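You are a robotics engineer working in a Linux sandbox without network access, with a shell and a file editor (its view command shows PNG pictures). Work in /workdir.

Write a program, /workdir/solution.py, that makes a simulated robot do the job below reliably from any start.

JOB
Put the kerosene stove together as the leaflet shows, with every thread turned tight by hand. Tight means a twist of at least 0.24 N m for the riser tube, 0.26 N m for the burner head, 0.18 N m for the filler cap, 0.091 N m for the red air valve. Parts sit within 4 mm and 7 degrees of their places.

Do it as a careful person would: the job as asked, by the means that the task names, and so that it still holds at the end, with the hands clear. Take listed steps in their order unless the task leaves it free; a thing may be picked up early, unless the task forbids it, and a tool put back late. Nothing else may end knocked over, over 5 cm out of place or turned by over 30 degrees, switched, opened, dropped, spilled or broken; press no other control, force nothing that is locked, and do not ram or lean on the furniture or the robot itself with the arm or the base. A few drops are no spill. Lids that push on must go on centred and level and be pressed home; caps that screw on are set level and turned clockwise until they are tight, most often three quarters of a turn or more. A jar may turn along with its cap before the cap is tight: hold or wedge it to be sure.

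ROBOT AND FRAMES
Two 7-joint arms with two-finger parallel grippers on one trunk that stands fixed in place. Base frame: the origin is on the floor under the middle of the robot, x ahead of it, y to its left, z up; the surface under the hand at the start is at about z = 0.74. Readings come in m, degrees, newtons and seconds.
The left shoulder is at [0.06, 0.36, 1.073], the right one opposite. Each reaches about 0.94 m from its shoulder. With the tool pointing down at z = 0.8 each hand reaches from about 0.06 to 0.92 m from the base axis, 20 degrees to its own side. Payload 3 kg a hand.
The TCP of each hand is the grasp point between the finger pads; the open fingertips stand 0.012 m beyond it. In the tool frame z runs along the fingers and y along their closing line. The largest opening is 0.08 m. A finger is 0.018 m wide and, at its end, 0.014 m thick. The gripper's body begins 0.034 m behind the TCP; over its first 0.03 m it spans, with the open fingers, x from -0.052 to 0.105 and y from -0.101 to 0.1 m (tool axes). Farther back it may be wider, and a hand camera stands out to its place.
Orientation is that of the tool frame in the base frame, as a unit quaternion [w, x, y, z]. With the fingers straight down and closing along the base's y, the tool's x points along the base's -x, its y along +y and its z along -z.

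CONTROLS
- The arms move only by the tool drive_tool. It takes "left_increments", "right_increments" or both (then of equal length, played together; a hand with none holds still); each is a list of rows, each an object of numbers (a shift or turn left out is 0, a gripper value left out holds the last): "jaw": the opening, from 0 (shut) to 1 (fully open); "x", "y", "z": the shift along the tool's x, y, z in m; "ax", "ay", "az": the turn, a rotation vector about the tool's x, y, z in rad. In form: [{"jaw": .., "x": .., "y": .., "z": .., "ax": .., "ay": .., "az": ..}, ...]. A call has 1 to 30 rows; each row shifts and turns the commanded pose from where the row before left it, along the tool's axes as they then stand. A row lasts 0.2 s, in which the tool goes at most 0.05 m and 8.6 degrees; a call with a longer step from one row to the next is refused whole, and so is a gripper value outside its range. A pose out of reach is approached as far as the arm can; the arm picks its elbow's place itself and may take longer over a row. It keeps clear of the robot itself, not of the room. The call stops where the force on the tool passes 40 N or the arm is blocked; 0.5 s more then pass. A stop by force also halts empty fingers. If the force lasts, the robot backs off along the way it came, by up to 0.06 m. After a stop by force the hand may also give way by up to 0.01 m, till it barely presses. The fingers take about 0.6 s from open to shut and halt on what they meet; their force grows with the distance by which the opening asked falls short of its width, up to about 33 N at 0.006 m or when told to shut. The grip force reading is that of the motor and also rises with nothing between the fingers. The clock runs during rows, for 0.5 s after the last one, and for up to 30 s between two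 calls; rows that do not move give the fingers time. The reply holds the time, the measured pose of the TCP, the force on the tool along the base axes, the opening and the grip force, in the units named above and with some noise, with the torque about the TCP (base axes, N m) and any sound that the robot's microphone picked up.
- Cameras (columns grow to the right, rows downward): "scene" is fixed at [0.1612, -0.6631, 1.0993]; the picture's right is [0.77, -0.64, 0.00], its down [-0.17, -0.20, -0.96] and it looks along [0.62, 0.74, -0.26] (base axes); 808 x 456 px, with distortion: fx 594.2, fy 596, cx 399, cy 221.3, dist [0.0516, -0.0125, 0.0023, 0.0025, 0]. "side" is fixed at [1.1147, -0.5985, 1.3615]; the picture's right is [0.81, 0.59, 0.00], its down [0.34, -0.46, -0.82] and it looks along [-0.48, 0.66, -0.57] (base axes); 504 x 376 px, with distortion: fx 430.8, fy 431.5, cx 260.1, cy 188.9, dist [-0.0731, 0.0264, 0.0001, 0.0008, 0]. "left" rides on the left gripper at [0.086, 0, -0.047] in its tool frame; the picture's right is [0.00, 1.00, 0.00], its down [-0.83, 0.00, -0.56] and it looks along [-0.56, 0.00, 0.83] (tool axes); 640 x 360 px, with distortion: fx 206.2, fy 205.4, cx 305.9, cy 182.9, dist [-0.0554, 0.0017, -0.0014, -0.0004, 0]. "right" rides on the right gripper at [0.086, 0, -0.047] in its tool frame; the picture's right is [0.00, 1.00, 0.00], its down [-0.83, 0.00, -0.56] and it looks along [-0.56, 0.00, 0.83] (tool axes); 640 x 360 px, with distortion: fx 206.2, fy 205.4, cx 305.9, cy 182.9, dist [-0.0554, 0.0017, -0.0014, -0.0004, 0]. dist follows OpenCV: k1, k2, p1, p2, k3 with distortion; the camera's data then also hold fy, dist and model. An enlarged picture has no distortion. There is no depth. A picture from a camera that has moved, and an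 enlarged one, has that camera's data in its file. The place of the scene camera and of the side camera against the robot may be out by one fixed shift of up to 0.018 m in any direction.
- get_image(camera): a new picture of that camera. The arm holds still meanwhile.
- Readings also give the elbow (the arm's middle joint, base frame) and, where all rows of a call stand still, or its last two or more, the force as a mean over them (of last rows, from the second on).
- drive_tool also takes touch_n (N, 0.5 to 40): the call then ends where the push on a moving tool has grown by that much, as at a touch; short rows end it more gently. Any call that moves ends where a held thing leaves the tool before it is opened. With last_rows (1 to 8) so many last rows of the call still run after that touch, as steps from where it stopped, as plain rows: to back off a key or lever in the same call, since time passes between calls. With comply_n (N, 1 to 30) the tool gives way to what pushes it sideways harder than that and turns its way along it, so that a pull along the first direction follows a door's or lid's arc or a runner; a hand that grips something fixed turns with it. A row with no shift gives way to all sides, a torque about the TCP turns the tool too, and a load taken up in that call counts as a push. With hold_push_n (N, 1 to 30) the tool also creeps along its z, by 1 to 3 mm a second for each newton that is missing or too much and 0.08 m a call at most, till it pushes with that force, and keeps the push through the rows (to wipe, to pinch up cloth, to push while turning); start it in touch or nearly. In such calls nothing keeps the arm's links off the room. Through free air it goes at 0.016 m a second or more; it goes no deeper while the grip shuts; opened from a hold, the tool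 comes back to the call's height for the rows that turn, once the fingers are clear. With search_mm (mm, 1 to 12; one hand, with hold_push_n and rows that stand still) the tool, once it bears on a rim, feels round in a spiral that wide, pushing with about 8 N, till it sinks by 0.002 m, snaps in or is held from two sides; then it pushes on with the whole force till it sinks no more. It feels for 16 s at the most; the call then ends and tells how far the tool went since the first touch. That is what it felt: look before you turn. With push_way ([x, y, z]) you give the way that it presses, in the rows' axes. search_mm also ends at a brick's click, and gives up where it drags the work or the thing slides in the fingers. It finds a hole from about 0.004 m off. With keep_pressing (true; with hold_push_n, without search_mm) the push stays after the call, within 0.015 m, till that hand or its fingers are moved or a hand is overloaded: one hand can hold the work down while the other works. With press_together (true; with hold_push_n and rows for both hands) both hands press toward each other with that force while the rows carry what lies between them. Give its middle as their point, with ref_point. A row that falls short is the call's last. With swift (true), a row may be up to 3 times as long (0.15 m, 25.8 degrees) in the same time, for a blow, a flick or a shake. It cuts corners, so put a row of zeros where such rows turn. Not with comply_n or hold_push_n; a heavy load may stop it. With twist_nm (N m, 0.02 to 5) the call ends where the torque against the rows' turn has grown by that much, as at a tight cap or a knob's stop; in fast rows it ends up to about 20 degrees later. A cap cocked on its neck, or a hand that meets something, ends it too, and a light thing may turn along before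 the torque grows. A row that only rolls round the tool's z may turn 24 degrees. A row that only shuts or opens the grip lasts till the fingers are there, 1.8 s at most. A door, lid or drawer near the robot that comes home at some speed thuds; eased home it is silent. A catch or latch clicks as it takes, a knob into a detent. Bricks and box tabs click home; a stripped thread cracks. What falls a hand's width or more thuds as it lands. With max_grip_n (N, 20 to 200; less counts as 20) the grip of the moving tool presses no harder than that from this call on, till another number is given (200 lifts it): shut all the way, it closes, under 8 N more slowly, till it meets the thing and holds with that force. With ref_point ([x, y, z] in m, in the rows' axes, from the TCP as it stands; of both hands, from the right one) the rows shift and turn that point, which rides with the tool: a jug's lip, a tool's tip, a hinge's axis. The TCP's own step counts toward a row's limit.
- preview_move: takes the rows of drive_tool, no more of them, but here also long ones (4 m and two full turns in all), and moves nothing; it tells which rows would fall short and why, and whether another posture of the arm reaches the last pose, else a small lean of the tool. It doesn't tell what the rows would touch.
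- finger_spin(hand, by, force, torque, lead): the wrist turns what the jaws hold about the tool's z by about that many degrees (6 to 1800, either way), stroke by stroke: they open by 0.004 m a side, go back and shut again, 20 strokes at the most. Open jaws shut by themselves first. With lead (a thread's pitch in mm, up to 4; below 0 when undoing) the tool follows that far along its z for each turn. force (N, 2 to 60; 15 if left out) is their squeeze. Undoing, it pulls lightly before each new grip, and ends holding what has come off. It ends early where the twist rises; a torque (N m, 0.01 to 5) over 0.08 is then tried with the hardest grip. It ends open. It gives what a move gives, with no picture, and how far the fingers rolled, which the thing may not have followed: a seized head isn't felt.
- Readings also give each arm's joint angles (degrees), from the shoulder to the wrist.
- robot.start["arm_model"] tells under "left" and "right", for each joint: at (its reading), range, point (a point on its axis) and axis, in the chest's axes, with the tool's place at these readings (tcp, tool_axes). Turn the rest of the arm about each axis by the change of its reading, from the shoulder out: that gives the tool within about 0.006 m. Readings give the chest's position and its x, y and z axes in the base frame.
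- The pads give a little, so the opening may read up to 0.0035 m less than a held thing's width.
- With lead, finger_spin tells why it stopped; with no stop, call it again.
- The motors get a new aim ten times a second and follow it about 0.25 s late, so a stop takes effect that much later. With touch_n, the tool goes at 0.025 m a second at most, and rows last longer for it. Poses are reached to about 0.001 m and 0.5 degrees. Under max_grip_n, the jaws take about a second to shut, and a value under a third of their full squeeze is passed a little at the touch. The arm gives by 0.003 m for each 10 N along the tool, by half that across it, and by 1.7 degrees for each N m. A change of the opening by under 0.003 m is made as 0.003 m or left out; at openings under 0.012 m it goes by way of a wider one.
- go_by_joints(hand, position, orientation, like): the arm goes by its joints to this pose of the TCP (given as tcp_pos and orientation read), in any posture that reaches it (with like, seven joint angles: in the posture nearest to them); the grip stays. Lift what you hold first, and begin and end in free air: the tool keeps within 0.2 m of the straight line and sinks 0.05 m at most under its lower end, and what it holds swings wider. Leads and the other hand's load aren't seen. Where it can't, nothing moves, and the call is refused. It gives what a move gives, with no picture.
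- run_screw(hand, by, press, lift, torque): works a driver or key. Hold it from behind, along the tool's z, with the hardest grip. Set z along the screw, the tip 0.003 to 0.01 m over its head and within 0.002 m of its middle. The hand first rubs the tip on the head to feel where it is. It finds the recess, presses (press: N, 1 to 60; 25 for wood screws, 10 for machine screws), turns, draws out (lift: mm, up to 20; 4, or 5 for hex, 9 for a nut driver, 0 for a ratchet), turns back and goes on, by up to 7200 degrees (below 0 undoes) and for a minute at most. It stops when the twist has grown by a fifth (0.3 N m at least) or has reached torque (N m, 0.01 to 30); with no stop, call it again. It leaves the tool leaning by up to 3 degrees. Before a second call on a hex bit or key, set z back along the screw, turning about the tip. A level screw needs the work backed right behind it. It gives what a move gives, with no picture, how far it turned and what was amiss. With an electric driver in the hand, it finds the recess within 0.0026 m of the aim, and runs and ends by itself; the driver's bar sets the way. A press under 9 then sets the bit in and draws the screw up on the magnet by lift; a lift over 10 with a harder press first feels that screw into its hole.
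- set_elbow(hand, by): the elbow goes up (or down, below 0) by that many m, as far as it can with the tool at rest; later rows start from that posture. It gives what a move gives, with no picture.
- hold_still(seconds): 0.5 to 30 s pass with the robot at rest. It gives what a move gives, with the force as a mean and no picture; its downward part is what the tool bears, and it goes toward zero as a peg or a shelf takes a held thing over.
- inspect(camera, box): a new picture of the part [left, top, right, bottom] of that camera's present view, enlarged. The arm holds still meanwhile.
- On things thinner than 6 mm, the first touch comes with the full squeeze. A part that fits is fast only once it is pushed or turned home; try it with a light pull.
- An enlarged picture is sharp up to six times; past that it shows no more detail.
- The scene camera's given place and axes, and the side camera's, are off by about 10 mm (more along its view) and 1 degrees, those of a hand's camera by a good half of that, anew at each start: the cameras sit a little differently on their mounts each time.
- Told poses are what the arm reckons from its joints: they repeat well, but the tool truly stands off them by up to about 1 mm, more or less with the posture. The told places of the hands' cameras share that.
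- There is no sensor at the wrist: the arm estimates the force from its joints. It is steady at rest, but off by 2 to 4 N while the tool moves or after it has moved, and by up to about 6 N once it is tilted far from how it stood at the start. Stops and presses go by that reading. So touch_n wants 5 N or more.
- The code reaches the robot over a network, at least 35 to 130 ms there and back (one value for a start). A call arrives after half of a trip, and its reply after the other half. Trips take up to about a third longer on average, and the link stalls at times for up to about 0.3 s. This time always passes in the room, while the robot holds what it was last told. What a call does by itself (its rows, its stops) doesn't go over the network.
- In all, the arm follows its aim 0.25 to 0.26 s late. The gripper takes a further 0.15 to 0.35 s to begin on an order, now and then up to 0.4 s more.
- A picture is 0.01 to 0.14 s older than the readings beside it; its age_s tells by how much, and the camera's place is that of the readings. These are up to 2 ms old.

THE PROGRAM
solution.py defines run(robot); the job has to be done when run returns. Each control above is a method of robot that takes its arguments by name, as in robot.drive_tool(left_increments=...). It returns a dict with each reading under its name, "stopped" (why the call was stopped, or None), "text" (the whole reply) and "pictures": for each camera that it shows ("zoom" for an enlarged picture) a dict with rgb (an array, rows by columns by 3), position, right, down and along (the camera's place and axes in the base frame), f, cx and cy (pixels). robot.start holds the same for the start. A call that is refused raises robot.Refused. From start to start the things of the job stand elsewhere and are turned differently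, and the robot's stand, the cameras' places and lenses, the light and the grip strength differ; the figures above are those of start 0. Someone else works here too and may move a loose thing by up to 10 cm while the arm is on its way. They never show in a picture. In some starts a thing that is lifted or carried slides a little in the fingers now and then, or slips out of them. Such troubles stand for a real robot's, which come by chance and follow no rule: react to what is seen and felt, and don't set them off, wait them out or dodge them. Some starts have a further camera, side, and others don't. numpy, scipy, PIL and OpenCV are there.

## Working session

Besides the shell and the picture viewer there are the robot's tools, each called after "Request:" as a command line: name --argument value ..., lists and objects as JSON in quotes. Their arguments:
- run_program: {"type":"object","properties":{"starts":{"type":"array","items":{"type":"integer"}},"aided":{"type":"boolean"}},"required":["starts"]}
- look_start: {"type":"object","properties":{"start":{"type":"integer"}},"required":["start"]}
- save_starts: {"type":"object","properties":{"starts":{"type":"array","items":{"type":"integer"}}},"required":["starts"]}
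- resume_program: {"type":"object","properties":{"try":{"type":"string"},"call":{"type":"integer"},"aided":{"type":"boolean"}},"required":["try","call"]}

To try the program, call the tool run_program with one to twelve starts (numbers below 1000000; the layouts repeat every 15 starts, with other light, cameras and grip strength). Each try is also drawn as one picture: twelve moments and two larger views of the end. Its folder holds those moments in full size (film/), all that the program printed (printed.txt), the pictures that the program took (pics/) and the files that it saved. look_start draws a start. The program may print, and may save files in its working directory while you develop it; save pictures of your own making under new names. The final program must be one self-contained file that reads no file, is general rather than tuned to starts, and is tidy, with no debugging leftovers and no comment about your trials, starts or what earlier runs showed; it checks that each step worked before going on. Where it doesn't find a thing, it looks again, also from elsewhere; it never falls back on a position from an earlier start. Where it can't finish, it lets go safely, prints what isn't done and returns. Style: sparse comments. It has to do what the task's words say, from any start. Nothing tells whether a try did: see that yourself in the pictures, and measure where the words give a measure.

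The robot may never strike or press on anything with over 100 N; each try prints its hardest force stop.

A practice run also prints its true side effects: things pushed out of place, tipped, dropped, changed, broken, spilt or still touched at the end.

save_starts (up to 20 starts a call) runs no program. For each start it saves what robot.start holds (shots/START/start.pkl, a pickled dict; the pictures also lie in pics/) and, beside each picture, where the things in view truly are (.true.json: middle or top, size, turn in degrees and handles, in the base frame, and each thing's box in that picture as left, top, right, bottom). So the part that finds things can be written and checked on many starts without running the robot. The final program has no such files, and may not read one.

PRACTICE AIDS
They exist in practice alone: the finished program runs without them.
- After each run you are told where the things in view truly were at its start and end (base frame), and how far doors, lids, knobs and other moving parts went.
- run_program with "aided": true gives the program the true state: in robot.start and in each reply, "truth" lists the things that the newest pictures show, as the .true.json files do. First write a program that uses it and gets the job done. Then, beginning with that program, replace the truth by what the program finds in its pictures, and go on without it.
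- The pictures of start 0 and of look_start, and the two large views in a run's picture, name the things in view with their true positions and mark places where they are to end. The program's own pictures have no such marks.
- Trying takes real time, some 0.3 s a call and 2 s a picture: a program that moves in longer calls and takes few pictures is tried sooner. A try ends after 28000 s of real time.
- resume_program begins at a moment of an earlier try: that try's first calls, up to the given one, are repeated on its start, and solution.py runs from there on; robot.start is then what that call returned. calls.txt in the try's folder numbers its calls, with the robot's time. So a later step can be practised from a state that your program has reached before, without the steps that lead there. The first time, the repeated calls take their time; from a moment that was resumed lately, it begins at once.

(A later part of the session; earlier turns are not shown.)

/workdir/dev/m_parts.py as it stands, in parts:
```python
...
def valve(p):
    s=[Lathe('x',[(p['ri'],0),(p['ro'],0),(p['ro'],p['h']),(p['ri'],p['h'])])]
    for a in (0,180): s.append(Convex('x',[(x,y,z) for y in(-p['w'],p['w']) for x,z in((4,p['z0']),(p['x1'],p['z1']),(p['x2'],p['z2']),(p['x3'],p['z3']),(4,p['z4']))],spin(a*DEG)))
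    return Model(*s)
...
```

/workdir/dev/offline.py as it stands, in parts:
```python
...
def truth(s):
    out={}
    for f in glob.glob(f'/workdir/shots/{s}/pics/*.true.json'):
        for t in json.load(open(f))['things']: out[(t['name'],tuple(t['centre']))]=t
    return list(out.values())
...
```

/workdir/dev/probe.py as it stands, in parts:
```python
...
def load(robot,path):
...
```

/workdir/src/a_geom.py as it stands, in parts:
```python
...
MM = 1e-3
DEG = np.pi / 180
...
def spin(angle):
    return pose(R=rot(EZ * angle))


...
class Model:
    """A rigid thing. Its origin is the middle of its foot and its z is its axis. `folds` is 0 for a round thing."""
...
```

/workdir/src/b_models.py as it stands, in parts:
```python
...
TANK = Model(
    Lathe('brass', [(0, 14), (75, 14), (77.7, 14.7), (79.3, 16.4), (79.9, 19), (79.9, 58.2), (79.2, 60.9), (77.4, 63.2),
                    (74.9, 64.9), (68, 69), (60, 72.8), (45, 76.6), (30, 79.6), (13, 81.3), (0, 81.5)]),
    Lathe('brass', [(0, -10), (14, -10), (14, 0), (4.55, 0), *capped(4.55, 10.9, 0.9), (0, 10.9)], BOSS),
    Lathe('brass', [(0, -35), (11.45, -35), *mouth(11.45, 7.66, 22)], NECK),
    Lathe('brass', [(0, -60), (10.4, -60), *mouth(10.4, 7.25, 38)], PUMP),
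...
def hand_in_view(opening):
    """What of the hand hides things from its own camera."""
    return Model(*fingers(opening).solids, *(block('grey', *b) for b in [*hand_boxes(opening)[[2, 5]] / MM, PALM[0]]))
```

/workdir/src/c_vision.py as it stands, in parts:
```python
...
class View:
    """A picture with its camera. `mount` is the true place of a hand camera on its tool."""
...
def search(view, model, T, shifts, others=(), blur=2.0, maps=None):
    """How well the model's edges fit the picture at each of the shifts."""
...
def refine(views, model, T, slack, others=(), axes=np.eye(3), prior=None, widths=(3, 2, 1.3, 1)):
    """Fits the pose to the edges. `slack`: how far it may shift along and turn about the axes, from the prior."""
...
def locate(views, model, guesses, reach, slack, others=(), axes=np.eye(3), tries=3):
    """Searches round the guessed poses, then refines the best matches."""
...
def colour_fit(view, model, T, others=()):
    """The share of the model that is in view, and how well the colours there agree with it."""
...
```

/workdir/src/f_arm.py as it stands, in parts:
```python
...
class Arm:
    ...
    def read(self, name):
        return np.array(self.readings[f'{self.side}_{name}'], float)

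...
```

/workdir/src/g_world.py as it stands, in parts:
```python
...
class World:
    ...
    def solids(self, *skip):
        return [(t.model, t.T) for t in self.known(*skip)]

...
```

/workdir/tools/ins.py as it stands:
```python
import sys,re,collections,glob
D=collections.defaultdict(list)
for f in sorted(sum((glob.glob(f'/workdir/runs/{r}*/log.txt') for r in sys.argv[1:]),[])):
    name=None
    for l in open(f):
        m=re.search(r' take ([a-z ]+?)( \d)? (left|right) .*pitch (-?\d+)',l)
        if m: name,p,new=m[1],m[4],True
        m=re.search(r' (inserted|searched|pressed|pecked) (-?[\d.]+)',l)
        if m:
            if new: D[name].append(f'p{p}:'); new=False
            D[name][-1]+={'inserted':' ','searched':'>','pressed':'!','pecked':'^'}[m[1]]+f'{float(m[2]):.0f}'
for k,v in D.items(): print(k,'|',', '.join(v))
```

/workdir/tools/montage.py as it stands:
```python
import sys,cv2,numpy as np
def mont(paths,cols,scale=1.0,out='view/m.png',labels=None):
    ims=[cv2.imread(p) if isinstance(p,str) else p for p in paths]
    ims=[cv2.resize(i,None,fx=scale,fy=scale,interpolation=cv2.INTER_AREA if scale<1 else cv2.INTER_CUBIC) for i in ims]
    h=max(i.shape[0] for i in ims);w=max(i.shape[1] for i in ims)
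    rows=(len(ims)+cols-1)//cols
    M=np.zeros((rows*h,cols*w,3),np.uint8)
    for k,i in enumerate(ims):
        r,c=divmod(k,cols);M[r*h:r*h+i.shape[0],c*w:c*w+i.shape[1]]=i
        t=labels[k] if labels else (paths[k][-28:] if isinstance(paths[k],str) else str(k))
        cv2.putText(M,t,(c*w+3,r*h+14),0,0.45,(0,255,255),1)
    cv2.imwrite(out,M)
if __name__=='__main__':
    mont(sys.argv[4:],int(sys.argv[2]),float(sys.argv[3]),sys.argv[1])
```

```bash
cd /workdir; cat src/c_vision.py; cat dev/rec.py /tmp/fp.py
```

```text
# ---------------------------------------------------------------- measuring in pictures

MOUNT = pose([0.086, 0, -0.047], np.array([EY, -unit([0.8275, 0, 0.5614]), unit([-0.5614, 0, 0.8275])]).T)
WAYS = 8

# hues as a line through (red, blue) tones, their spread, and the darkest and lightest tone; all relative to the table
PAINTS = {
    'table': ([(-0.05, 0), (0.06, 0)], 0.055, -1.1, 0.6),
    'black': ([(0.14, 0.02), (0.33, 0.05)], 0.08, -3, -0.3),
    'grey': ([(0.22, 0), (0.35, 0.03)], 0.07, -0.45, 2),
    'steel': ([(0, 0), (0.35, 0.03), (0.25, -0.05), (0.6, -0.4)], 0.07, -1.0, 2),
    'blue': ([(-0.33, 0.27), (-0.1, 0.15), (-0.15, 0.3), (0.12, 0.19)], 0.07, -2, 1),
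    'brass': ([(0.12, -0.35), (0.17, -0.7), (0.4, -0.65), (0.35, -0.3), (0.55, -0.8), (0.8, -1.6)], 0.11, -2, 2),
    'brown': ([(0.42, -0.24), (0.6, -0.4), (0.8, -0.65)], 0.1, -2, 0.3),
    'wood': ([(0.48, -0.27), (0.55, -0.4)], 0.08, -1.3, 0.5),
    'copper': ([(0.35, -0.12), (0.8, -0.36), (1.3, -0.8)], 0.11, -2, 2),
    'red': ([(0.65, 0.03), (1.0, -0.02), (1.45, -0.1)], 0.13, -2, 1),
    'paper': ([(0.25, 0.05), (0.35, -0.05), (0.45, -0.3)], 0.1, -0.5, 2),
}


class View:
    """A picture with its camera. `mount` is the true place of a hand camera on its tool."""

    def __init__(self, picture, mount=MOUNT):
        axes = Rotation.from_matrix(np.array([picture[k] for k in ('right', 'down', 'along')]).T).as_matrix()
        self.tool = pose(picture['position'], axes) @ inv(MOUNT)
        self.T = self.tool @ mount
        self.rgb = np.ascontiguousarray(picture['rgb'][..., :3])
        self.size = np.array(self.rgb.shape[1::-1])
        self.f = np.array([picture['f'], picture.get('fy', picture['f'])], float)
        self.c = np.array([picture['cx'], picture['cy']], float)
        self.dist = np.array(picture.get('dist', np.zeros(5)), float)
        self.slopes = self.maps = None
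        self.blinds = []  # the hand itself
        self.table_tone = np.zeros(3)

    @property
    def eye(self):
        return self.T[:3, 3]

    def project(self, points):
        return lens_project(apply(inv(self.T), points), self.f, self.c, self.dist)

    def rays(self, pixels):
        K = np.array([[self.f[0], 0, self.c[0]], [0, self.f[1], self.c[1]], [0, 0, 1]])
        flat = cv2.undistortPoints(np.asarray(pixels, float).reshape(-1, 1, 2), K, self.dist)[:, 0]
        return unit(np.c_[flat, np.ones(len(flat))]) @ self.T[:3, :3].T

    def on_level(self, pixels, z):
        rays = self.rays(pixels)
        return self.eye + rays * ((z - self.eye[2]) / np.minimum(rays[:, 2], -1e-3))[:, None]

    def inside(self, pixels, margin=3):
        return ((pixels > margin) & (pixels < self.size - 1 - margin)).all(-1)

    def pixel_size(self, point):
        return max(abs((point - self.eye) @ self.T[:3, 2]), 0.02) / self.f[0]

    def tones(self):
        """Logarithms of the brightness, of red over green and of blue over green."""
        r, g, b = cv2.split(np.log(cv2.GaussianBlur(self.rgb.astype(np.float32), (0, 0), 0.8) + 6))
        return cv2.merge([(r + g + b) / 3, r - g, b - g])

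    def likeness(self, paint):
        """From 0 to 1: how much each pixel looks like the paint."""
        hues, spread, darkest, lightest = PAINTS[paint]
        light, u, v = np.moveaxis(self.tones - self.table_tone.astype(np.float32), -1, 0)
        chart = np.full((400, 400), 255, np.uint8)
        cv2.polylines(chart, [np.int32(np.array(hues) * 100 + 200)], False, 0)
        chart = np.exp(-0.5 * (cv2.distanceTransform(chart, cv2.DIST_L2, 5) / (100 * spread)) ** 2)
        near = cv2.remap(chart, u * 100 + 200, v * 100 + 200, cv2.INTER_LINEAR, borderMode=cv2.BORDER_REPLICATE)
        return near * np.clip(1 + 4 * np.minimum(light - darkest, lightest - light), 0, 1)

    def gradients(self):
        if self.slopes is None:
            r, g, b = cv2.split((self.rgb.astype(np.float32) / 255) ** 0.75 * 255)
            planes = [cv2.GaussianBlur(p, (0, 0), s) for p, s in
                      (((r + g + b) / 3, 0.9), ((r - g) * 0.9, 1.3), ((r + g - 2 * b) * 0.4, 1.3))]
            self.slopes = [cv2.Sobel(cv2.merge(planes), cv2.CV_32F, dx, 1 - dx, scale=1 / 8) for dx in (1, 0)]
            self.grain = max(0.8, 2.2 * float(np.percentile(norm(self.slopes[0][::3, ::3]), 40)))
        return self.slopes

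    def strength(self, ridge):
        ridge = np.maximum(ridge, 0)
        return ridge / (ridge + self.grain)

    def edge_maps(self, blur):
        """For each direction a map of how near a sharp edge across it is, less the clutter round about."""
        if self.maps is None:
            gx, gy = self.gradients()
            self.maps = []
            for k in range(WAYS):
                c, s = np.float32(np.cos(k * np.pi / WAYS)), np.float32(np.sin(k * np.pi / WAYS))
                across, along = norm(gx * c + gy * s), norm(gy * c - gx * s)
                self.maps.append(self.strength(across - cv2.GaussianBlur(across, (0, 0), 3) - 0.7 * along - 0.2 * self.grain))
        near = [cv2.GaussianBlur(m, (0, 0), blur) for m in self.maps]
        return np.array([(m - 0.7 * cv2.GaussianBlur(m, (0, 0), 3 * blur + 2)) * blur for m in near])

    def crossings(self, pixels, normals, reach):
        """The three strongest edges along each normal: their offsets and strengths."""
        s = np.arange(-reach - 5, reach + 5.1, 0.5)
        tangents = normals[:, ::-1] * [1, -1]
        slopes = [0, 0]
        for aside in (-1.5, 0, 1.5):
            at = ((pixels + aside * tangents)[:, None] + s[:, None] * normals[:, None]).astype(np.float32)
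            for k, g in enumerate(self.gradients()):
                slopes[k] = slopes[k] + cv2.remap(g, at, None, cv2.INTER_LINEAR, borderMode=cv2.BORDER_REPLICATE) / 3
        across, along = (norm(slopes[0] * v[:, :1, None] + slopes[1] * v[:, 1:, None]) for v in (normals, tangents))
        ridge = across - cv2.GaussianBlur(across, (31, 1), 6, sigmaY=0.01)
        left, mid, right = ridge[:, :-2], ridge[:, 1:-1], ridge[:, 2:]
        peak = (mid > left) & (mid >= right) & (np.abs(s[1:-1]) <= reach)
        strength = peak * self.strength(mid - 0.5 * along[:, 1:-1] - 0.2 * self.grain)
        offset = s[1:-1] + 0.25 * (left - right) / np.minimum(left - 2 * mid + right, -1e-9) * peak
        best = np.argsort(-strength, 1)[:, :3]
        return np.take_along_axis(offset, best, 1), np.take_along_axis(strength, best, 1)


def lens_project(local, f, c, dist):
    depth = np.maximum(local[..., 2], 1e-3)
    x, y = local[..., 0] / depth, local[..., 1] / depth
    if dist.any():
        r2 = np.minimum(x * x + y * y, 5.0)
        g = 1 + dist[0] * r2 + dist[1] * r2 ** 2
        x, y = (x * g + 2 * dist[2] * x * y + dist[3] * (r2 + 2 * x * x),
                y * g + dist[2] * (r2 + 2 * y * y) + 2 * dist[3] * x * y)
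    return np.stack([x, y], -1) * f + c


def hidden(points, eye, things):
    rays = unit(eye - points)
    out = np.zeros(len(points), bool)
    for model, T in things:
        out |= model.hit(apply(inv(T), points), rays @ T[:3, :3])[0] < norm(eye - points)
    return out


def outline(view, model, T, others=(), spacing=5):
    """The model's visible edge points, with their pixels and their normals in the picture."""
    step = spacing * view.pixel_size(apply(T, model.centre))
    points, tangents, outward, keep = model.edges(apply(inv(T), view.eye), step)
    points, tangents, outward = apply(T, points[keep]), tangents[keep] @ T[:3, :3].T, outward[keep] @ T[:3, :3].T
    pixels = view.project(points)
    keep = view.inside(pixels)
    keep[keep] = ~hidden(points[keep] + 0.15 * MM * outward[keep], view.eye, [(model, T), *others, *view.blinds])
    points, pixels = points[keep], pixels[keep]
    along = unit(view.project(points + 0.1 * MM * tangents[keep]) - pixels)
    return points, pixels, along[:, ::-1] * [1, -1]


def search(view, model, T, shifts, others=(), blur=2.0, maps=None):
    """How well the model's edges fit the picture at each of the shifts."""
    points, _, normals = outline(view, model, T, others)
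    if len(points) < 10:
        return np.zeros(len(shifts))
    some = slice(None, None, len(points) // 250 + 1)
    way = np.round(np.arctan2(normals[some, 1], normals[some, 0]) * WAYS / np.pi).astype(int) % WAYS
    maps = view.edge_maps(blur) if maps is None else maps
    scores = []
    for part in np.array_split(shifts, len(shifts) // 2000 + 1):
        pixels = view.project(points[some] + part[:, None])
        u, v = np.moveaxis(np.clip(np.round(pixels), 0, view.size - 1).astype(int), -1, 0)
        scores.append((maps[way, v, u] * view.inside(pixels, 0)).mean(1))
    return np.concatenate(scores)


def grid(reach, step, axes=np.eye(3)):
    ticks = [np.arange(-int(r / step), int(r / step) + 1) * step for r in reach]
    return np.stack(np.meshgrid(*ticks, indexing='ij'), -1).reshape(-1, 3) @ axes.T


def refine(views, model, T, slack, others=(), axes=np.eye(3), prior=None, widths=(3, 2, 1.3, 1)):
    """Fits the pose to the edges. `slack`: how far it may shift along and turn about the axes, from the prior."""
    prior = T if prior is None else prior
    about = apply(prior, model.centre)
    stiffness = np.diag(1 / np.asarray(slack, float) ** 2)
    quality = 0.0
    for width in widths:
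        rows, centre = [], apply(T, model.centre)
        for view in views:
            points, pixels, normals = outline(view, model, T, others)
            if len(points) >= 10:
                grad = np.stack([((view.project(points + 1e-5 * a) - pixels) * normals).sum(1) / 1e-5 for a in np.eye(3)], 1)
                rows.append((np.c_[grad @ axes, np.cross(points - centre, grad) @ axes],
                             *view.crossings(pixels, normals, 3 * width + 1)))
        if not rows:
            return T, 0.0
        J, offsets, strengths = map(np.concatenate, zip(*rows))
        drift = np.r_[(centre - about) @ axes, rotvec(T[:3, :3] @ prior[:3, :3].T) @ axes]
        x = np.zeros(6)
        for _ in range(5):
            like = strengths * np.exp(-0.5 * ((offsets - (J @ x)[:, None]) / width) ** 2)
            like /= like.sum(1, keepdims=True) + 0.25
            weight = min(1.0, 120 * len(rows) / len(J)) / width ** 2
            x = np.linalg.solve(weight * (J.T * like.sum(1)) @ J + stiffness,
                                weight * J.T @ (like * offsets).sum(1) - stiffness @ drift)
        quality = (strengths * np.exp(-0.5 * ((offsets - (J @ x)[:, None]) / 1.2) ** 2)).max(1).mean()
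        T = shifted(turned(T, axes @ x[3:], centre), axes @ x[:3])
    return T, float(quality)


def locate(views, model, guesses, reach, slack, others=(), axes=np.eye(3), tries=3):
    """Searches round the guessed poses, then refines the best matches."""
    size = min(v.pixel_size(apply(guesses[0], model.centre)) for v in views)
    cells = np.prod([2 * r / size for r in reach if r > 0]) ** (1 / np.count_nonzero(reach))
    blur = float(np.clip(cells / (70 if np.count_nonzero(reach) < 3 else 22), 1.5, 6))
    shifts = grid(reach, blur * size, axes)
    maps = [v.edge_maps(blur) for v in views]
    found = []
    for guess in guesses:
        scores = sum(search(v, model, guess, shifts, others, maps=m) for v, m in zip(views, maps))
        for _ in range(tries):
            k = scores.argmax()
            found.append((scores[k], shifted(guess, shifts[k])))
            scores[norm(shifts - shifts[k]) < 3.5 * blur * size] = -1
    found.sort(key=lambda f: -f[0])
    widths = (max(2.5, 1.3 * blur), 2, 1.3, 1)
    return max((refine(views, model, T, slack, others, axes, widths=widths) for _, T in found[:tries]), key=lambda f: f[1])


def sample(view, model, T, count=250):
    """Evenly spread points of the model as the camera sees it, their paints and the pixels that each stands for."""
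    corners = view.project(apply(T, list(itertools.product(*zip(model.low, model.high)))))
    low, high = np.clip([corners.min(0), corners.max(0)], -view.size, 2 * view.size)
    step = max(np.sqrt(np.prod(high - low) / (3 * count)), 0.5)
    pixels = np.mgrid[low[0]:high[0] + step:step, low[1]:high[1] + step:step].reshape(2, -1).T
    rays = view.rays(pixels)
    distance, which = model.hit(apply(inv(T), view.eye), rays @ T[:3, :3])
    on = which >= 0
    return view.eye + rays[on] * distance[on, None], np.array([s.paint for s in model.solids])[which[on]], step ** 2


def lookup(view, image, points, outside=0.0):
    pixels = view.project(points)
    u, v = np.moveaxis(np.clip(np.round(pixels), 0, view.size - 1).astype(int), -1, 0)
    return np.where(view.inside(pixels, 0), image[v, u], outside)


def covered(view, things, step=3):
    """Mask of the pixels in which one of the things is."""
    pixels = np.mgrid[step // 2:view.size[1]:step, step // 2:view.size[0]:step][::-1].transpose(1, 2, 0)
    rays = view.rays(pixels)
    mask = np.zeros(len(rays), np.uint8)
    for model, T in things:
        mask[np.isfinite(model.hit(apply(inv(T), view.eye), rays @ T[:3, :3])[0])] = 1
    return cv2.resize(mask.reshape(pixels.shape[:2]), tuple(view.size), interpolation=cv2.INTER_NEAREST)


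def disc(radius):
    return cv2.getStructuringElement(cv2.MORPH_ELLIPSE, (2 * int(radius) + 1,) * 2)


def grown(mask, pixels):
    return cv2.dilate(np.uint8(mask), disc(pixels)) > 0


def colour_fit(view, model, T, others=()):
    """The share of the model that is in view, and how well the colours there agree with it."""
    points, paints, _ = sample(view, model, T)
    seen = view.inside(view.project(points)) & ~hidden(points, view.eye, [*others, *view.blinds])
    if seen.sum() < 5:
        return 0.0, 0.0
    agree = sum(lookup(view, view.likeness(p), points[seen & (paints == p)]).sum() for p in set(paints[seen]))
    return seen.mean(), agree / seen.sum()


# dev: log and overlays
import pickle, time, os, re
np.set_printoptions(precision=2,suppress=True,linewidth=200,legacy='1.25')
CALLS=[0]; CLOCK=[0]; T0=time.time(); NV=[0]
_call=Arm.call
def _count(self,control,**k):
    r=_call(self,control,**k); CALLS[0]+=1; CLOCK[0]=r.get('clock',CLOCK[0]); return r
Arm.call=_count
def dbg(*a,view=None):
    tag=''
    if view:
        v,things,others=view; NV[0]+=1; tag=f'[v{NV[0]}]'; os.makedirs('v',exist_ok=True)
        im=(255*(v.rgb[:,:,::-1]/255.)**0.75).astype('uint8')
        for m,T in things:
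            for u,w in outline(v,m,T,others,7)[1]: cv2.circle(im,(int(round(u*4)),int(round(w*4))),4,(255,0,255),-1,cv2.LINE_AA,2)
        cv2.imwrite(f'v/{NV[0]}.jpg',im)
        with open(f'v/{NV[0]}.pkl','wb') as f: pickle.dump(dict(rgb=v.rgb,T=v.T,tool=v.tool,f=v.f,c=v.c,dist=v.dist,tone=v.table_tone,things=[T for m,T in things],others=[(MODELNAME(m),T) for m,T in others],name=MODELNAME(things[0][0]),opening=OPEN[0]),f)
    with open('log.txt','a') as f: print(re.sub(r' +',' ',' '.join(map(str,(f'#{CALLS[0]} {CLOCK[0]:.0f}s/{time.time()-T0:.0f}',*a,tag)))).replace('[ ','[').replace('array',''),file=f)
MODELNAME=lambda m: next((k for k,v in globals().items() if v is m),None)
OPEN=[0]
_view=Arm.view
def _rec(self,p): OPEN[0]=self.opening; return _view(self,p)
Arm.view=_rec
exec(open('/workdir/tools/lib.py').read())
import re
def loadview(p):
    d=pickle.load(open(p,'rb')); T=d['T']
    v=View(dict(rgb=d['rgb'],right=T[:3,0],down=T[:3,1],along=T[:3,2],position=T[:3,3],f=d['f'][0],fy=d['f'][1],cx=d['c'][0],cy=d['c'][1],dist=d['dist']))
    v.T=T; v.tool=d['tool']; v.table_tone=d['tone']; v.blinds=[(hand_in_view(round(d['opening'],4)),v.tool)]
    return v,d
w=World(); steps={s.part.name:s for s in leaflet_steps(w)}
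for run in sys.argv[1:]:
    L=open(f'/workdir/runs/{run}/log.txt').read().split('\n'); name=None; out=[]
    for l in L:
        m=re.search(r'in hand ([a-z 0-9]+?) 0\.',l)
        if m: name=m[1]; continue
        m=re.search(r' tank 0.*\[v(\d+)\]',l)
        if m and name:
            v,d=loadview(f'/workdir/runs/{run}/v/{m[1]}.pkl'); step=steps[name]; part=step.part; name=None
            seat=d['things'][0]@step.seat; others=[(globals()[n],T) for n,T in d['others']]+[(TANK,d['things'][0])]
            P=seat@lift(step.travel/2); guesses=[P@spin(a) for a in (TURNS[:12] if part is w.valve else [0])]
            r=[]
            for aside in (0,3*MM):
                T,e=locate([v],part.model,guesses,[aside,aside,9*MM],[.5*MM,.5*MM,5*MM,.02,.02,.1],others,seat[:3,:3])
                r.append(f'{e:.2f}/{colour_fit(v,part.model,T,others)[1]:.2f}/{(inv(seat)@T)[2,3]/MM:.0f}')
            out.append(part.name+' '+' '.join(r))
    print(run,'; '.join(out))
```

```bash
cd /workdir; ls runs/ | tail -12; cat tools/log.sh; for d in runs/022*; do echo $d; ls $d; done | head -40
```

```text
019_start14
019_start17
019_start2
019_start29
020_start14
021_start14
022_start33
022_start36
022_start37
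022_start42
022_start45
022_start46
#!/bin/bash
# log.sh run pattern
grep -E "$2" runs/$1/log.txt | sed -E 's/stopped in row [0-9]+ \((left|right) hand\): the (torque|force).*/STOP/; s/\/[0-9]+ / /; s/ \[v([0-9]+)\]/ v\1/; s/ [0-9]+s / /' | cut -c1-${3:-150}
runs/022_start33
calls.txt
ck
film
film.png
log.txt
pics
printed.txt
solution.py
v
runs/022_start36
calls.txt
ck
film
film.png
log.txt
pics
printed.txt
solution.py
v
runs/022_start37
calls.txt
ck
film
film.png
log.txt
pics
printed.txt
solution.py
v
runs/022_start42
calls.txt
ck
film
film.png
log.txt
pics
printed.txt
solution.py
v
```

```bash
cd /workdir; tools/log.sh 022_start36 'tank|MISHAP|CHECK|insert|fitted' | head -40; cat tools/lib.py; cat dev/offline.py
```

```text
#14 CHECKPOINT survey 
#22 blob [622.9 2.28] 7895 ('tank', 1.56, ([620.69, 23.37, 795.13]), 5) 
#55 CHECKPOINT prepare 
#55 shift tank [619.14 31.01] [664.14 1.01] 0 [] 
#55 take tank right 0.71 pitch 0 [0. 0. 94.] lean 5 0 goal [664.14 1.01 740. ] 0 
#61 measure tank 0.5 0.9 [0.48 2.99 0.28] [619.29 33.82 736.54] v1
#75 measure tank 0.49 0.91 [-0.4 -0.13 -0.4 ] [663.77 1.03 739.61] v2
#75 CHECKPOINT carry_out strainer 
#98 tank 0.28 [0.26 -1.21 0.4 ] [0.12 -0.24 -0.07] [664.02 -0.18 740. ] v5
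#105 inserted -5.6 [0.24 -0.31 -5.55] [0. 2.7 1.3] 
#110 fitted strainer 0.05 0.0 [0. 0.02 6.31] 0.4 v6
#110 MISHAP the strainer is not to be seen on its seat 
#118 tank 0.4 [-0.65 0.41 -0.72] [0.07 0.22 -0.08] [663.38 0.23 739.29] v7
#119 fitted strainer 0.04 0.0 [-0.13 -0.1 5.85] 0.4 v8
#202 MISHAP the strainer is not to be seen 
#209 tank 0.33 [0.76 1.61 -0.25] [-0.1 0.15 0.3 ] [664.13 1.84 739.03] v9
#210 fitted strainer 0.05 0.0 [-0.18 -0.2 9.82] 0.4 v10
#276 MISHAP the strainer cannot be reached 
#276 MISHAP the strainer cannot be reached 
#276 CHECKPOINT park 
import pickle,sys,os,glob,json
sys.path.insert(0,'/workdir/tools')
from montage import mont
def load_src(g,upto='z'):
    for f in sorted(glob.glob('/workdir/src/*.py')):
        if os.path.basename(f)[0]<=upto: exec(compile(open(f).read(),f,'exec'),g)
load_src(globals(),os.environ.get('UPTO','y'))
np.set_printoptions(precision=2,suppress=True,linewidth=170)
def shots(run):
    S=pickle.load(open(f'{run}/shots.pkl','rb'))
    for s in S:
        if s['rgb'].ndim<3: s['rgb']=cv2.imdecode(s['rgb'],1)
    return S
def overlay(view,things,others=(),k=1,crop=None,gamma=0.75,spacing=4):
    im=(255*(view.rgb[:,:,::-1]/255.)**gamma).astype('uint8')
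    im=cv2.resize(im,None,fx=k,fy=k,interpolation=cv2.INTER_CUBIC); allp=[]
    for i,(m,T) in enumerate(things):
        _,px,_=outline(view,m,T,[t for j,t in enumerate(things) if j!=i]+list(others),spacing); allp.append(px)
        for u,v in (px+0.5)*k-0.5: cv2.circle(im,(int(round(u*4)),int(round(v*4))),4,[(255,0,255),(0,255,0),(0,255,255)][i%3],-1,cv2.LINE_AA,2)
    if crop:
        px=allp[0]
        if len(px)==0: return cv2.resize(im,(crop,crop))
        c=((px.min(0)+px.max(0))/2+0.5)*k; w=int(np.ptp(px,axis=0).max()*k*1.15)+8
        im=cv2.resize(cv2.getRectSubPix(im,(w,w),(float(c[0]),float(c[1]))),(crop,crop),interpolation=cv2.INTER_AREA)
    return im
def cropped(view,things,size=380,others=(),gamma=0.75):
    _,px,_=outline(view,*things[0])
    k=1 if len(px)==0 else float(np.clip(size/(np.ptp(px,axis=0).max()*1.15+4),0.5,6))
    return overlay(view,things,others,k,size,gamma,spacing=max(1.5,9/k))
def param_fit(items,p,sig,widths=(4,3,2,1.3,1,1),say=True):
    """items(p) -> list of (view, camT, model, T, others); p dict of params; sig dict of prior sigmas"""
    keys=list(sig); p0=dict(p); p=dict(p)
    def geom(p,fix=None):
        out=[]
        for n,(view,camT,model,T,others) in enumerate(items(p)):
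            view.T=camT
            step=fix[n][0] if fix else 4*view.pixel_size(apply(T,model.solids[0].centre))
            P,tg,ow,keep=model.edges(apply(inv(T),view.eye),step)
            P=apply(T,P); px=view.project(P)
            if fix:
                out.append(px[fix[n][1]] if len(px)==len(fix[n][1]) else None); continue
            keep=keep&view.inside(px)
            keep[keep]=~hidden(P[keep]+0.15e-3*ow[keep]@T[:3,:3].T,view.eye,[(model,T),*others])
            al=unit(view.project(P[keep]+1e-4*tg[keep]@T[:3,:3].T)-px[keep])
            out.append((step,keep,px[keep],al[:,::-1]*[1,-1],view))
        return out
    for w in widths:
        G=geom(p); cr=[g[4].crossings(g[2],g[3],3*w+1) if len(g[2]) else (np.zeros((0,3)),)*2 for g in G]
        off=np.concatenate([c[0] for c in cr]); st=np.concatenate([c[1] for c in cr]); J=[]
        for k in keys:
            e=sig[k]*1e-4; q=dict(p); q[k]+=e
            J.append(np.concatenate([((a-g[2])*g[3]).sum(1)/e if a is not None else np.zeros(len(g[2])) for a,g in zip(geom(q,G),G)]))
        J=np.array(J).T; K=np.diag([1/sig[k]**2 for k in keys]); dr=np.array([p[k]-p0[k] for k in keys]); x=np.zeros(len(keys))
        for _ in range(6):
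            L=st*np.exp(-.5*((off-(J@x)[:,None])/w)**2); L/=L.sum(1,keepdims=True)+.25
            H=.3/w**2*(J.T*L.sum(1))@J+K; x=np.linalg.solve(H,.3/w**2*J.T@(L*off).sum(1)-K@dr)
        for k,d in zip(keys,x): p[k]+=d
    sd=np.sqrt(np.diag(np.linalg.inv(H)))
    qs=[(c[1]*np.exp(-.5*(c[0]/1.2)**2)).max(1).mean() if len(c[0]) else 0 for c in cr]
    if say: print(', '.join(f'{k}={p[k]:.2f}'+(f'({s:.1f})' if s>0.15 else '') for k,s in zip(keys,sd))); print('q',np.array(qs))
    geom(p)
    return p
def shots2(run):
    run=run if '/' in str(run) else glob.glob(f'/workdir/runs/{int(run):03d}_*')[0]
    S=[]
    with open(f'{run}/shots.pk','rb') as f:
        while True:
            try: S.append(pickle.load(f))
            except EOFError: break
    for s in S: s['rgb']=cv2.imdecode(s['rgb'],1)
    return S
dbg=lambda *a,**k: print(*a)
exec(open('/workdir/tools/lib.py').read())
import time
NAMES={'stove tank':'tank','fuel strainer':'strainer','pump plunger':'plunger','copper spirit cup':'cup','inner flame cap':'inner_cap','outer flame cap':'outer_cap','wind guard':'guard','pan ring':'ring','filler cap':'filler_cap','red air valve':'valve','riser tube':'riser','burner head':'burner'}
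def truth(s):
    out={}
    for f in glob.glob(f'/workdir/shots/{s}/pics/*.true.json'):
        for t in json.load(open(f))['things']: out[(t['name'],tuple(t['centre']))]=t
    return list(out.values())
class FakeRobot:
    def __init__(s,n): s.start=pickle.load(open(f'/workdir/shots/{n}/start.pkl','rb'))
def make_job(n,seed=0):
    rng=np.random.default_rng(seed*100+n)
    job=Job(FakeRobot(n)); w=job.world; tr=truth(n)
    for t in tr:
        if t['name'] in NAMES:
            th=getattr(w,NAMES[t['name']]); m=th.model
            rest=min(th.rests,key=lambda T:abs(np.arccos(np.clip(T[2,2],-1,1))/DEG-t['tilt']))
            T=spin(t['yaw']*DEG if t['tilt']<20 else rng.uniform(0,6.28))@rest
            th.T=shifted(T,(np.array(t['centre'])-apply(T,(m.low+m.high)/2))*[1,1,0]+EZ*TABLE)
    legs=[t for t in tr if t['name']=='stove leg']; a=legs[0]['yaw']*DEG
    p=np.mean([t['centre'] for t in legs],0)
    if len(legs)<3: print('legs missing',n)
    w.block.T=pose([*(p+bearing(a)*0.055)[:2],TABLE])@spin(a)
    for l,s in zip(w.legs,SLOTS): l.T=w.block.T@s
    w.leaflet.T=pose([0.975,0.05,TABLE])
    w.top=np.array([(0.551,-.65),(0.551,.65),(1.25,.65),(1.25,-.65)])
    for t in w.things:
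        if t.T is None: print('missing',n,t.name)
    return job
```

```bash
cd /workdir; cat >> tools/lib.py <<'E'
def loadview(p):
    d=pickle.load(open(p,'rb')); T=d['T']
    v=View(dict(rgb=d['rgb'],right=T[:3,0],down=T[:3,1],along=T[:3,2],position=T[:3,3],f=d['f'][0],fy=d['f'][1],cx=d['c'][0],cy=d['c'][1],dist=d['dist']))
    v.T=T; v.tool=d['tool']; v.table_tone=d['tone']; v.blinds=[(hand_in_view(round(d['opening'],4)),v.tool)]
    return v,d
E
cat > /tmp/al.py <<'E'
exec(open('/workdir/tools/lib.py').read())
import re
FEAT=Model(*TANK.solids[2:4],folds=1)
for run in sys.argv[1:]:
  n=0
  for l in open(f'/workdir/runs/{run}/log.txt'):
    m=re.search(r'(measure tank| tank) 0.*\[v(\d+)\]',l)
    if m and n<3:
        n+=1
        v,d=loadview(f'/workdir/runs/{run}/v/{m[2]}.pkl'); T0=d['things'][0]; others=[(globals()[n],T) for n,T in d['others']]
        out=[]
        for a in (0,120,240):
            T,e=locate([v],TANK,[T0@spin((a+b)*DEG) for b in (0,-3,3)],[5*MM,5*MM,0],[6*MM,6*MM,MM,.02,.02,.1],others)
            e2=refine([v],FEAT,T,[1e-4]*6,others+[(Model(TANK.solids[0],folds=1),T)],widths=(1,))[1]
            out.append(f'{e:.2f}/{e2:.2f}/{colour_fit(v,TANK,T,others)[1]:.2f}')
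        print(run,m[1],m[2],out)
E
python3 /tmp/al.py 022_start36 022_start33 022_start42 022_start45; python3 tools/montage.py view/m.png 3 0.8 runs/022_start36/v/{1,2,5}.jpg
```

```text
022_start36 measure tank 1 ['0.50/0.06/0.91', '0.64/0.69/0.91', '0.45/0.02/0.87']
022_start36 measure tank 2 ['0.49/0.06/0.91', '0.63/0.70/0.91', '0.44/0.02/0.92']
022_start36  tank 5 ['0.20/0.01/0.91', '0.59/0.00/0.92', '0.19/0.03/0.80']
022_start33 measure tank 1 ['0.67/0.67/0.90', '0.51/0.04/0.86', '0.48/0.02/0.88']
022_start33 measure tank 2 ['0.65/0.67/0.89', '0.50/0.09/0.84', '0.47/0.02/0.85']
022_start33  tank 5 ['0.56/0.56/0.89', '0.68/0.00/0.92', '0.16/0.02/0.82']
022_start42  tank 3 ['0.56/0.53/0.90', '0.80/0.00/0.92', '0.17/0.04/0.92']
022_start42  tank 7 ['0.67/0.69/0.86', '0.66/0.00/0.87', '0.22/0.02/0.72']
022_start42  tank 11 ['0.49/0.37/0.84', '0.65/0.00/0.85', '0.38/0.02/0.81']
022_start45  tank 3 ['0.68/0.68/0.85', '0.75/0.00/0.88', '0.21/0.00/0.68']
022_start45  tank 7 ['0.52/0.33/0.87', '0.71/0.00/0.85', '0.39/0.00/0.87']
022_start45  tank 9 ['0.67/0.00/0.95', '0.69/0.00/0.95', '0.44/0.02/0.93']
```

View /workdir/view/m.png

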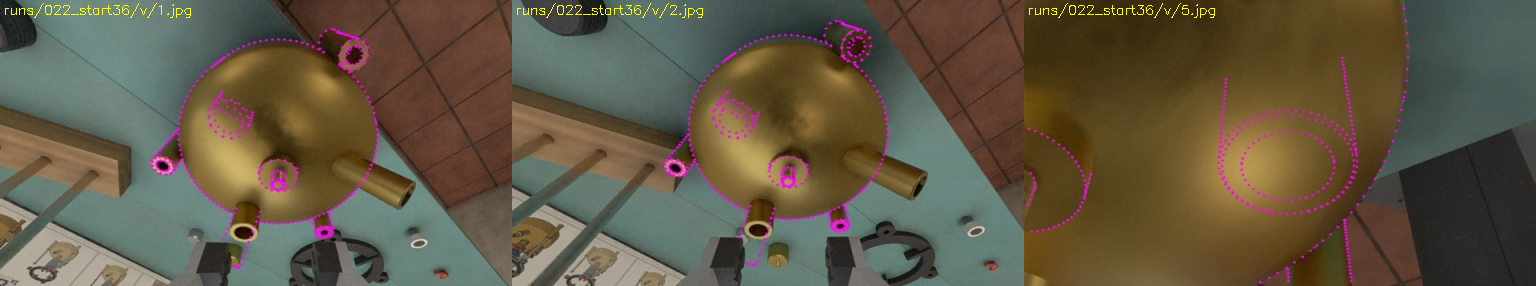

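```bash
cd /workdir; python3 tools/ins.py 018 022; cat src/e_kin.py | sed -n 1,98p
```

```text
strainer | p-10: 3, p-10: 4, p0: 3, p0: 2, p0: -6, p30: 12>4, p-10: 6, p0: 1, p0: 3, p0: 3
filler cap | p0: 1, p0: 0, p30: 0, p0: 7, p0: 0, p0: 6, p0: 0, p-10: 0
air valve | p50: 6>0, p60: 6>0, p50: -0, p60: 2, p50: 4>-1, p50: -0
plunger | p-20: -1, p0: -1, p20: -0, p30: -1, p0: -1, p30: -0
riser tube | p50: -0, p40: -0, p60: -0, p40: -0, p50: 0, p50: -0
spirit cup | p0: -0, p0: -0, p0: -0, p0: 0, p0: 0, p10: 0
burner head | p-60: 0, p0: 0, p0: 1, p40: 0, p-40: 1, p0: 7>0
inner flame cap | p10: 0, p0: 0, p0: 0, p-40: 1, p20: -0, p0: 0
outer flame cap | p0: 0, p-10: 0, p-40: 0, p0: 1, p20: 0, p0: 1
wind guard | p-10: 0, p0: 0, p0: 1, p0: 0, p0: 0, p0: 0
leg | p0: 27>-2, p20: -1, p-40: -0, p-30: 2, p-20: 1, p10: 1, p0: 0, p0: -0, p0: 1, p-50: -0, p60: 27>24 26>24 30>28, p50: 3!2, p-10: -0, p10: -0, p20: 0, p20: -1, p10: 0, p0: 1, p0: 1
pan ring | p0: 1, p0: 2, p0: 1, p0: 0, p0: -1, p0: -1


# ---------------------------------------------------------------- the arm's kinematics

DOWN = np.diag([-1.0, 1.0, -1.0])
EASY_POSTURE = np.array([0, 35, 0, 90, 0, 60, -45]) * DEG
POSTURE_WEIGHT = np.array([0.0, 0.0, 1.0, 0.0, 0.5, 0.0, 0.0])

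# balls that fill the forearm: from the wrist toward the elbow, along the wrist's axis, toward the hand, and their radius
FOREARM = np.array([(0, -10, 0, 44), (0, 35, 0, 44), (0, 85, 0, 44), (0, 0, 44, 44), (55, 88, 0, 38), (110, 78, 0, 38),
                    (165, 50, 0, 46), (215, 10, 0, 54), (270, 0, 0, 56), (330, 0, 0, 62)]) * MM
UNDERSIDE = np.array([np.sin(a) * bearing(b) - np.cos(a) * EZ for a, n in ((0, 1), (0.7, 7), (1.4, 11))
                      for b in np.arange(n) * 2 * np.pi / n])


def aimed(yaw, pitch=0.0):
    """Tool axes, fingers down. The camera faces `yaw`; a positive pitch leans the fingers that way."""
    return rot(EZ * yaw) @ DOWN @ rot(-EY * pitch)


class Chain:
    """The joints of one arm. All methods take many postures at once."""

    def __init__(self, told, chest):
        self.zero = np.array(told['at']) * DEG
        self.points = apply(chest, told['point'])
        self.axes = unit(told['axis']) @ chest[:3, :3].T
        self.tool = chest @ pose(told['tcp'], Rotation.from_matrix(np.array(told['tool_axes']).T).as_matrix())
        self.low, self.high = np.array(told['range']).T * DEG + np.array([[4 * DEG], [-4 * DEG]])
        self.low[[3, 5]] = np.maximum(self.low[[3, 5]], [29 * DEG, 12 * DEG])  # stay off the stretched elbow and wrist
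        self.shoulder = self.points[1]

    def may_reach(self, goals):
        """A quick test by the length of the arm."""
        wrist = apply(inv(self.tool), self.points[4])
        shoulder = np.einsum('...ji,...j->...i', goals[..., :3, :3], self.shoulder - goals[..., :3, 3])
        span = np.hypot(norm(shoulder[..., :2]) - norm(wrist[:2]), shoulder[..., 2] - wrist[2])
        return span < norm(self.points[[1, 4]] - self.points[3]).sum()

    def forward(self, q):
        """Tool poses, and the points and axes of the joints."""
        R, p = np.tile(np.eye(3), (len(q), 1, 1)), np.zeros((len(q), 3))
        points, axes = [], []
        for k, (point, axis) in enumerate(zip(self.points, self.axes)):
            points.append(p + R @ point)
            axes.append(R @ axis)
            K, a = np.cross(np.eye(3), axis), (q[:, k] - self.zero[k])[:, None, None]
            R = R @ (np.eye(3) + np.sin(a) * K + (1 - np.cos(a)) * (K @ K))
            p = points[-1] - R @ point
        T = np.tile(EYE, (len(q), 1, 1))
        T[:, :3, :3], T[:, :3, 3] = R, p
        return T @ self.tool, np.stack(points, 1), np.stack(axes, 1)

    def forearm(self, q):
        """Points on the underside of the forearm and the wrist."""
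        _, points, axes = self.forward(q)
        frame = np.stack([axes[:, 4], axes[:, 5], np.cross(axes[:, 5], axes[:, 6])], 1)
        frame[:, ::2] *= np.sign(((points[:, 3::3] - points[:, 5:6]) * frame[:, ::2]).sum(2, keepdims=True))
        centres = points[:, 5:6] + FOREARM[:, :3] @ frame
        return (centres[:, :, None] + FOREARM[:, 3, None, None] * UNDERSIDE).reshape(len(q), -1, 3)

    def follow(self, goals, q, rounds=25, ease=0.0):
        """Postures near q that reach the goals, and whether they do."""
        q = np.array(q)
        for k in range(rounds + 1):
            T, points, axes = self.forward(q)
            miss = np.c_[goals[:, :3, 3] - T[:, :3, 3], 0.3 * rotvec(goals[:, :3, :3] @ T[:, :3, :3].transpose(0, 2, 1))]
            if k == rounds or (not ease and np.abs(miss).max() < 0.05 * MM):
                return q, norm(miss) < 0.7 * MM
            J = np.concatenate([np.cross(axes, T[:, None, :3, 3] - points), 0.3 * axes], 2)
            miss *= np.minimum(1, 0.1 / np.maximum(norm(miss), 1e-9))[:, None]
            crowded = np.maximum(self.low + 0.3 - q, 0) - np.maximum(q - self.high + 0.3, 0)
            wish = (POSTURE_WEIGHT * (EASY_POSTURE - q) + 6 * crowded) * ease * (k < rounds - 8)
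            free = np.ones_like(q)
            for _ in range(2):
                Jf = J * free[..., None]
                rest = miss - np.einsum('nji,nj->ni', Jf, wish)
                push = np.linalg.solve(Jf.transpose(0, 2, 1) @ Jf + 1e-4 * np.eye(6), rest[..., None])
                step = (Jf @ push)[..., 0] + wish * free
                free = free * ~(((q <= self.low) & (step < 0)) | ((q >= self.high) & (step > 0)))
            q = np.clip(q + step * np.minimum(1, 0.35 / np.maximum(np.abs(step).max(1), 1e-9))[:, None], self.low, self.high)

    def solve(self, goals):
        """Easy postures for the goals, and whether they reach them."""
        goals = np.asarray(goals)
        q = np.tile(EASY_POSTURE, (len(goals), 1))
        wrist = goals[:, :3, 3] - 0.2 * goals[:, :3, 2] - self.shoulder
        ahead = self.forward(q[:1])[0][0, :3, 3] - self.shoulder
        q[:, 0] += np.sign(self.axes[0, 2]) * wrap(heading(wrist.T) - heading(ahead))
        T, _, axes = self.forward(q)
        twist = Rotation.from_matrix(T[:, :3, :3].transpose(0, 2, 1) @ goals[:, :3, :3]).as_quat()
        q[:, 6] += wrap(2 * np.arctan2(twist[:, 2], twist[:, 3])) * np.sign(axes[0, 6] @ T[0, :3, 2])
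        return self.follow(goals, np.clip(q, self.low, self.high), 32, 0.15)

    def strain(self, q):
        """Zero for a comfortable posture, about one at a joint's end."""
        slack = np.minimum(q - self.low, self.high - q)
        return (np.maximum(1 - slack / (22 * DEG), 0) ** 2).sum(-1)
```

```bash
cd /workdir; tools/log.sh 022_start46 'valve|MISHAP' 170 | head -40; echo; tools/log.sh 022_start42 'valve|MISHAP|strainer' 170 | head -50
```

```text
#26 blob [805.19 121.13] 94 ('air valve', 1.59, ([807.5 , 119.15, 745.26]), 90) 
#238 CHECKPOINT carry_out air valve 
#238 take air valve left 6.21 pitch 90 [0. 10.2 13.5] lean 0 0 goal [626.08 201.8 745.78] 90 
#244 gone air valve v26
#245 blob [861.18 129.72] 945 ('air valve', 1.56, ([859.84, 129.42, 746.56]), 89) 
#245 MISHAP something on the table has moved 
#245 take air valve left 2.69 pitch 50 [0. 11.05 12.56] lean 39 50 goal [622.2 -40.97 856.33] 0 
#251 measure air valve 0.62 0.96 [-0.49 -0.27 0.7 ] [865.01 134.59 747.2 ] v27
#265 MISHAP the air valve slipped out of the fingers 
#272 blob [696.04 128.07] 123 ('air valve', 1.68, ([698.2 , 125.5 , 743.88]), 121) 
#272 MISHAP the air valve cannot be reached 
#272 MISHAP the air valve cannot be reached 

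#25 blob [821.05 123.93] 117 ('air valve', 1.51, ([824.41, 121.91, 745.63]), 90) 
#26 blob [711.28 -40.93] 115 ('strainer', 1.81, ([709.84, -28.57, 751.4 ]), 1) 
#52 CHECKPOINT carry_out strainer 
#52 take strainer right 0.75 pitch -10 [0.56 0. 23.65] lean 10 10 goal [684.74 -205.18 823.45] 0 
#58 measure strainer 0.75 0.86 [1.3 0.34 0.92] [711.21 -28.06 740.83] v1
#69 in hand strainer 0.61 0.61 [1.7 -0.07 -0.94] [0.23 1.3 0.04] v2
#83 fitted strainer 0.84 0.57 [0.8 -0.17 2.95] 1.0 v4
#83 MISHAP the strainer stands proud of its seat 
#83 take strainer right 0.45 pitch 0 [0. 0. 23.7] lean 1 1 goal [685.64 -202.43 824.37] 1 
#88 measure strainer 0.81 0.57 [0.18 0.94 -0.04] [685.84 -201.61 827.29] v5
#97 in hand strainer 0.59 0.59 [1.88 0.22 1.17] [-0.62 0.91 0.01] v6
#111 fitted strainer 0.83 0.81 [0.33 -0.7 0.32] 0.3 v8
#240 MISHAP drive_tool was refused: row 1 steps farther than a row can; nothing moved 
#279 CHECKPOINT carry_out air valve 
#279 take air valve left 6.43 pitch -100 [0. 10.15 12.94] lean 10 10 goal [647.03 67.42 745.78] 90 
#291 measure air valve 0.54 0.94 [0.6 -1.29 0.64] [817.28 119.22 746.37] v33
#302 in hand air valve 0.44 0.44 [-0.93 0.02 -0.12] [0.01 -0.32 -0.07] v34
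#309 measure air valve 0.49 0.96 [-2.01 -0.3 -0.11] [644.91 67.24 745.81] v35
#309 take air valve right 6.05 pitch 70 [0. 11.61 8.59] lean 21 20 goal [642.97 82.58 745.78] 90 
#321 measure air valve 0.58 0.97 [-0.27 3.02 0.73] [644.72 70.28 746.34] v36
#334 in hand air valve 0.46 0.46 [0.2 0.02 -0.07] [0.02 -0.13 -0.04] v37
#341 measure air valve 0.53 0.96 [0.26 -0.14 1.22] [643.08 81.98 746.92] v38
#341 take air valve right 2.78 pitch 60 [0. 11.37 10.6 ] lean 29 60 goal [685.99 -203.11 856.73] 0 
#348 measure air valve 0.54 0.95 [0.36 0. 0.55] [643.44 81.98 747.51] v39
#356 MISHAP the air valve slipped out of the fingers 
#363 blob [929.7 -79.84] 88 ('air valve', 1.63, ([934.09, -77.55, 745.57]), 90) 
#363 MISHAP the air valve cannot be reached 
#363 MISHAP the air valve cannot be reached 
#363 MISHAP the air valve cannot be reached 
```

```bash
cd /workdir; cat > /tmp/v.py <<'E'
exec(open('/workdir/dev/offline.py').read())
for n in range(15):
    tr=truth(n)
    print(n,[(t['name'][:9],round(t['tilt'])) for t in tr if t['tilt']>8 and 'leg' not in t['name']],[ (np.round(t['centre'],3).tolist(),round(t['yaw'])) for t in tr if t['name'] in('red air valve','stove tank')])
print([ (round(np.arccos(T[2,2])/DEG),round(T[2,3]/MM,1)) for T in World().valve.rests])
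for t in World().things[3:]: print(t.name,[round(np.arccos(np.clip(T[2,2],-1,1))/DEG) for T in t.rests])
E
python3 /tmp/v.py; tools/log.sh 022_start46 '' 170 | sed -n '/^#245/,/^#272/p'
```

```text
0 [('red air v', 90), ('riser tub', 90)] [([0.661, 0.035, 0.798], 9), ([0.598, 0.395, 0.746], 83)]
1 [('red air v', 90), ('riser tub', 90)] [([0.673, -0.028, 0.798], -6), ([0.806, 0.119, 0.746], -84)]
2 [('red air v', 90), ('riser tub', 90)] [([0.701, 0.05, 0.798], -90), ([0.84, 0.202, 0.746], -77)]
3 [('red air v', 90), ('riser tub', 90)] [([0.812, 0.168, 0.798], -13), ([0.602, 0.097, 0.746], 92)]
4 [('red air v', 90), ('riser tub', 90)] [([0.661, 0.106, 0.798], -89), ([0.694, 0.259, 0.746], -124)]
5 [('red air v', 90), ('riser tub', 90)] [([0.69, -0.044, 0.798], -2), ([0.567, 0.336, 0.746], -75)]
6 [('red air v', 90), ('riser tub', 90)] [([0.618, 0.041, 0.796], 164), ([0.617, 0.42, 0.746], 97)]
7 [('red air v', 90), ('riser tub', 90)] [([0.751, 0.192, 0.798], 175), ([0.639, 0.485, 0.746], 78)]
8 [('red air v', 90), ('riser tub', 90)] [([0.8, 0.077, 0.798], -177), ([0.591, 0.336, 0.746], -16)]
9 [('red air v', 90), ('riser tub', 90)] [([0.658, 0.142, 0.798], 176), ([0.614, 0.318, 0.746], -146)]
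10 [('red air v', 90), ('riser tub', 90)] [([0.704, 0.174, 0.798], 97), ([0.601, 0.42, 0.746], 120)]
11 [('red air v', 90), ('riser tub', 90)] [([0.705, -0.051, 0.798], -92), ([0.645, 0.276, 0.746], 93)]
12 [('red air v', 90), ('riser tub', 90)] [([0.663, -0.159, 0.798], 96), ([0.826, 0.122, 0.746], 100)]
13 [('red air v', 90), ('riser tub', 90)] [([0.729, 0.013, 0.798], -1), ([0.602, 0.238, 0.746], -28)]
14 [('red air v', 90), ('riser tub', 90), ('burner he', 56)] [([0.745, 0.126, 0.798], 167), ([0.622, 0.319, 0.746], -82)]
[(0, np.float64(0.0)), (48, np.float64(4.3)), (90, np.float64(5.8)), (121, np.float64(9.6)), (180, np.float64(15.7))]
strainer [0, 76, 90, 180]
filler cap [0, 90, 149]
air valve [0, 48, 90, 121, 180]
plunger [0, 80, 180]
riser tube [0, 90]
spirit cup [0, 90, 180]
burner head [0, 57, 137, 180]
inner flame cap [0, 90, 180]
outer flame cap [0, 90, 180]
wind guard [0, 90]
leg 1 [0, 89]
leg 2 [0, 89]
leg 3 [0, 89]
pan ring [0, 180]
#245 blob [861.18 129.72] 945 ('air valve', 1.56, ([859.84, 129.42, 746.56]), 89) 
#245 MISHAP something on the table has moved 
#245 take air valve left 2.69 pitch 50 [0. 11.05 12.56] lean 39 50 goal [622.2 -40.97 856.33] 0 
#251 measure air valve 0.62 0.96 [-0.49 -0.27 0.7 ] [865.01 134.59 747.2 ] v27
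#256 at grasp [0.26 -0.68 0.38] [-1.3 -0.2 -0.2] 
#260 table -0.8 [-0.5 -0.4 -0.2] 
#261 gripped 26.6 27.7 30.1 [-0.2 -0.1 -0.3] 
#265 STOP go_by_joints stopped (left hand): the held thing left the tool; the commanded pose is now the measured one 
#265 MISHAP the air valve slipped out of the fingers 
#272 blob [696.04 128.07] 123 ('air valve', 1.68, ([698.2 , 125.5 , 743.88]), 121) 
```

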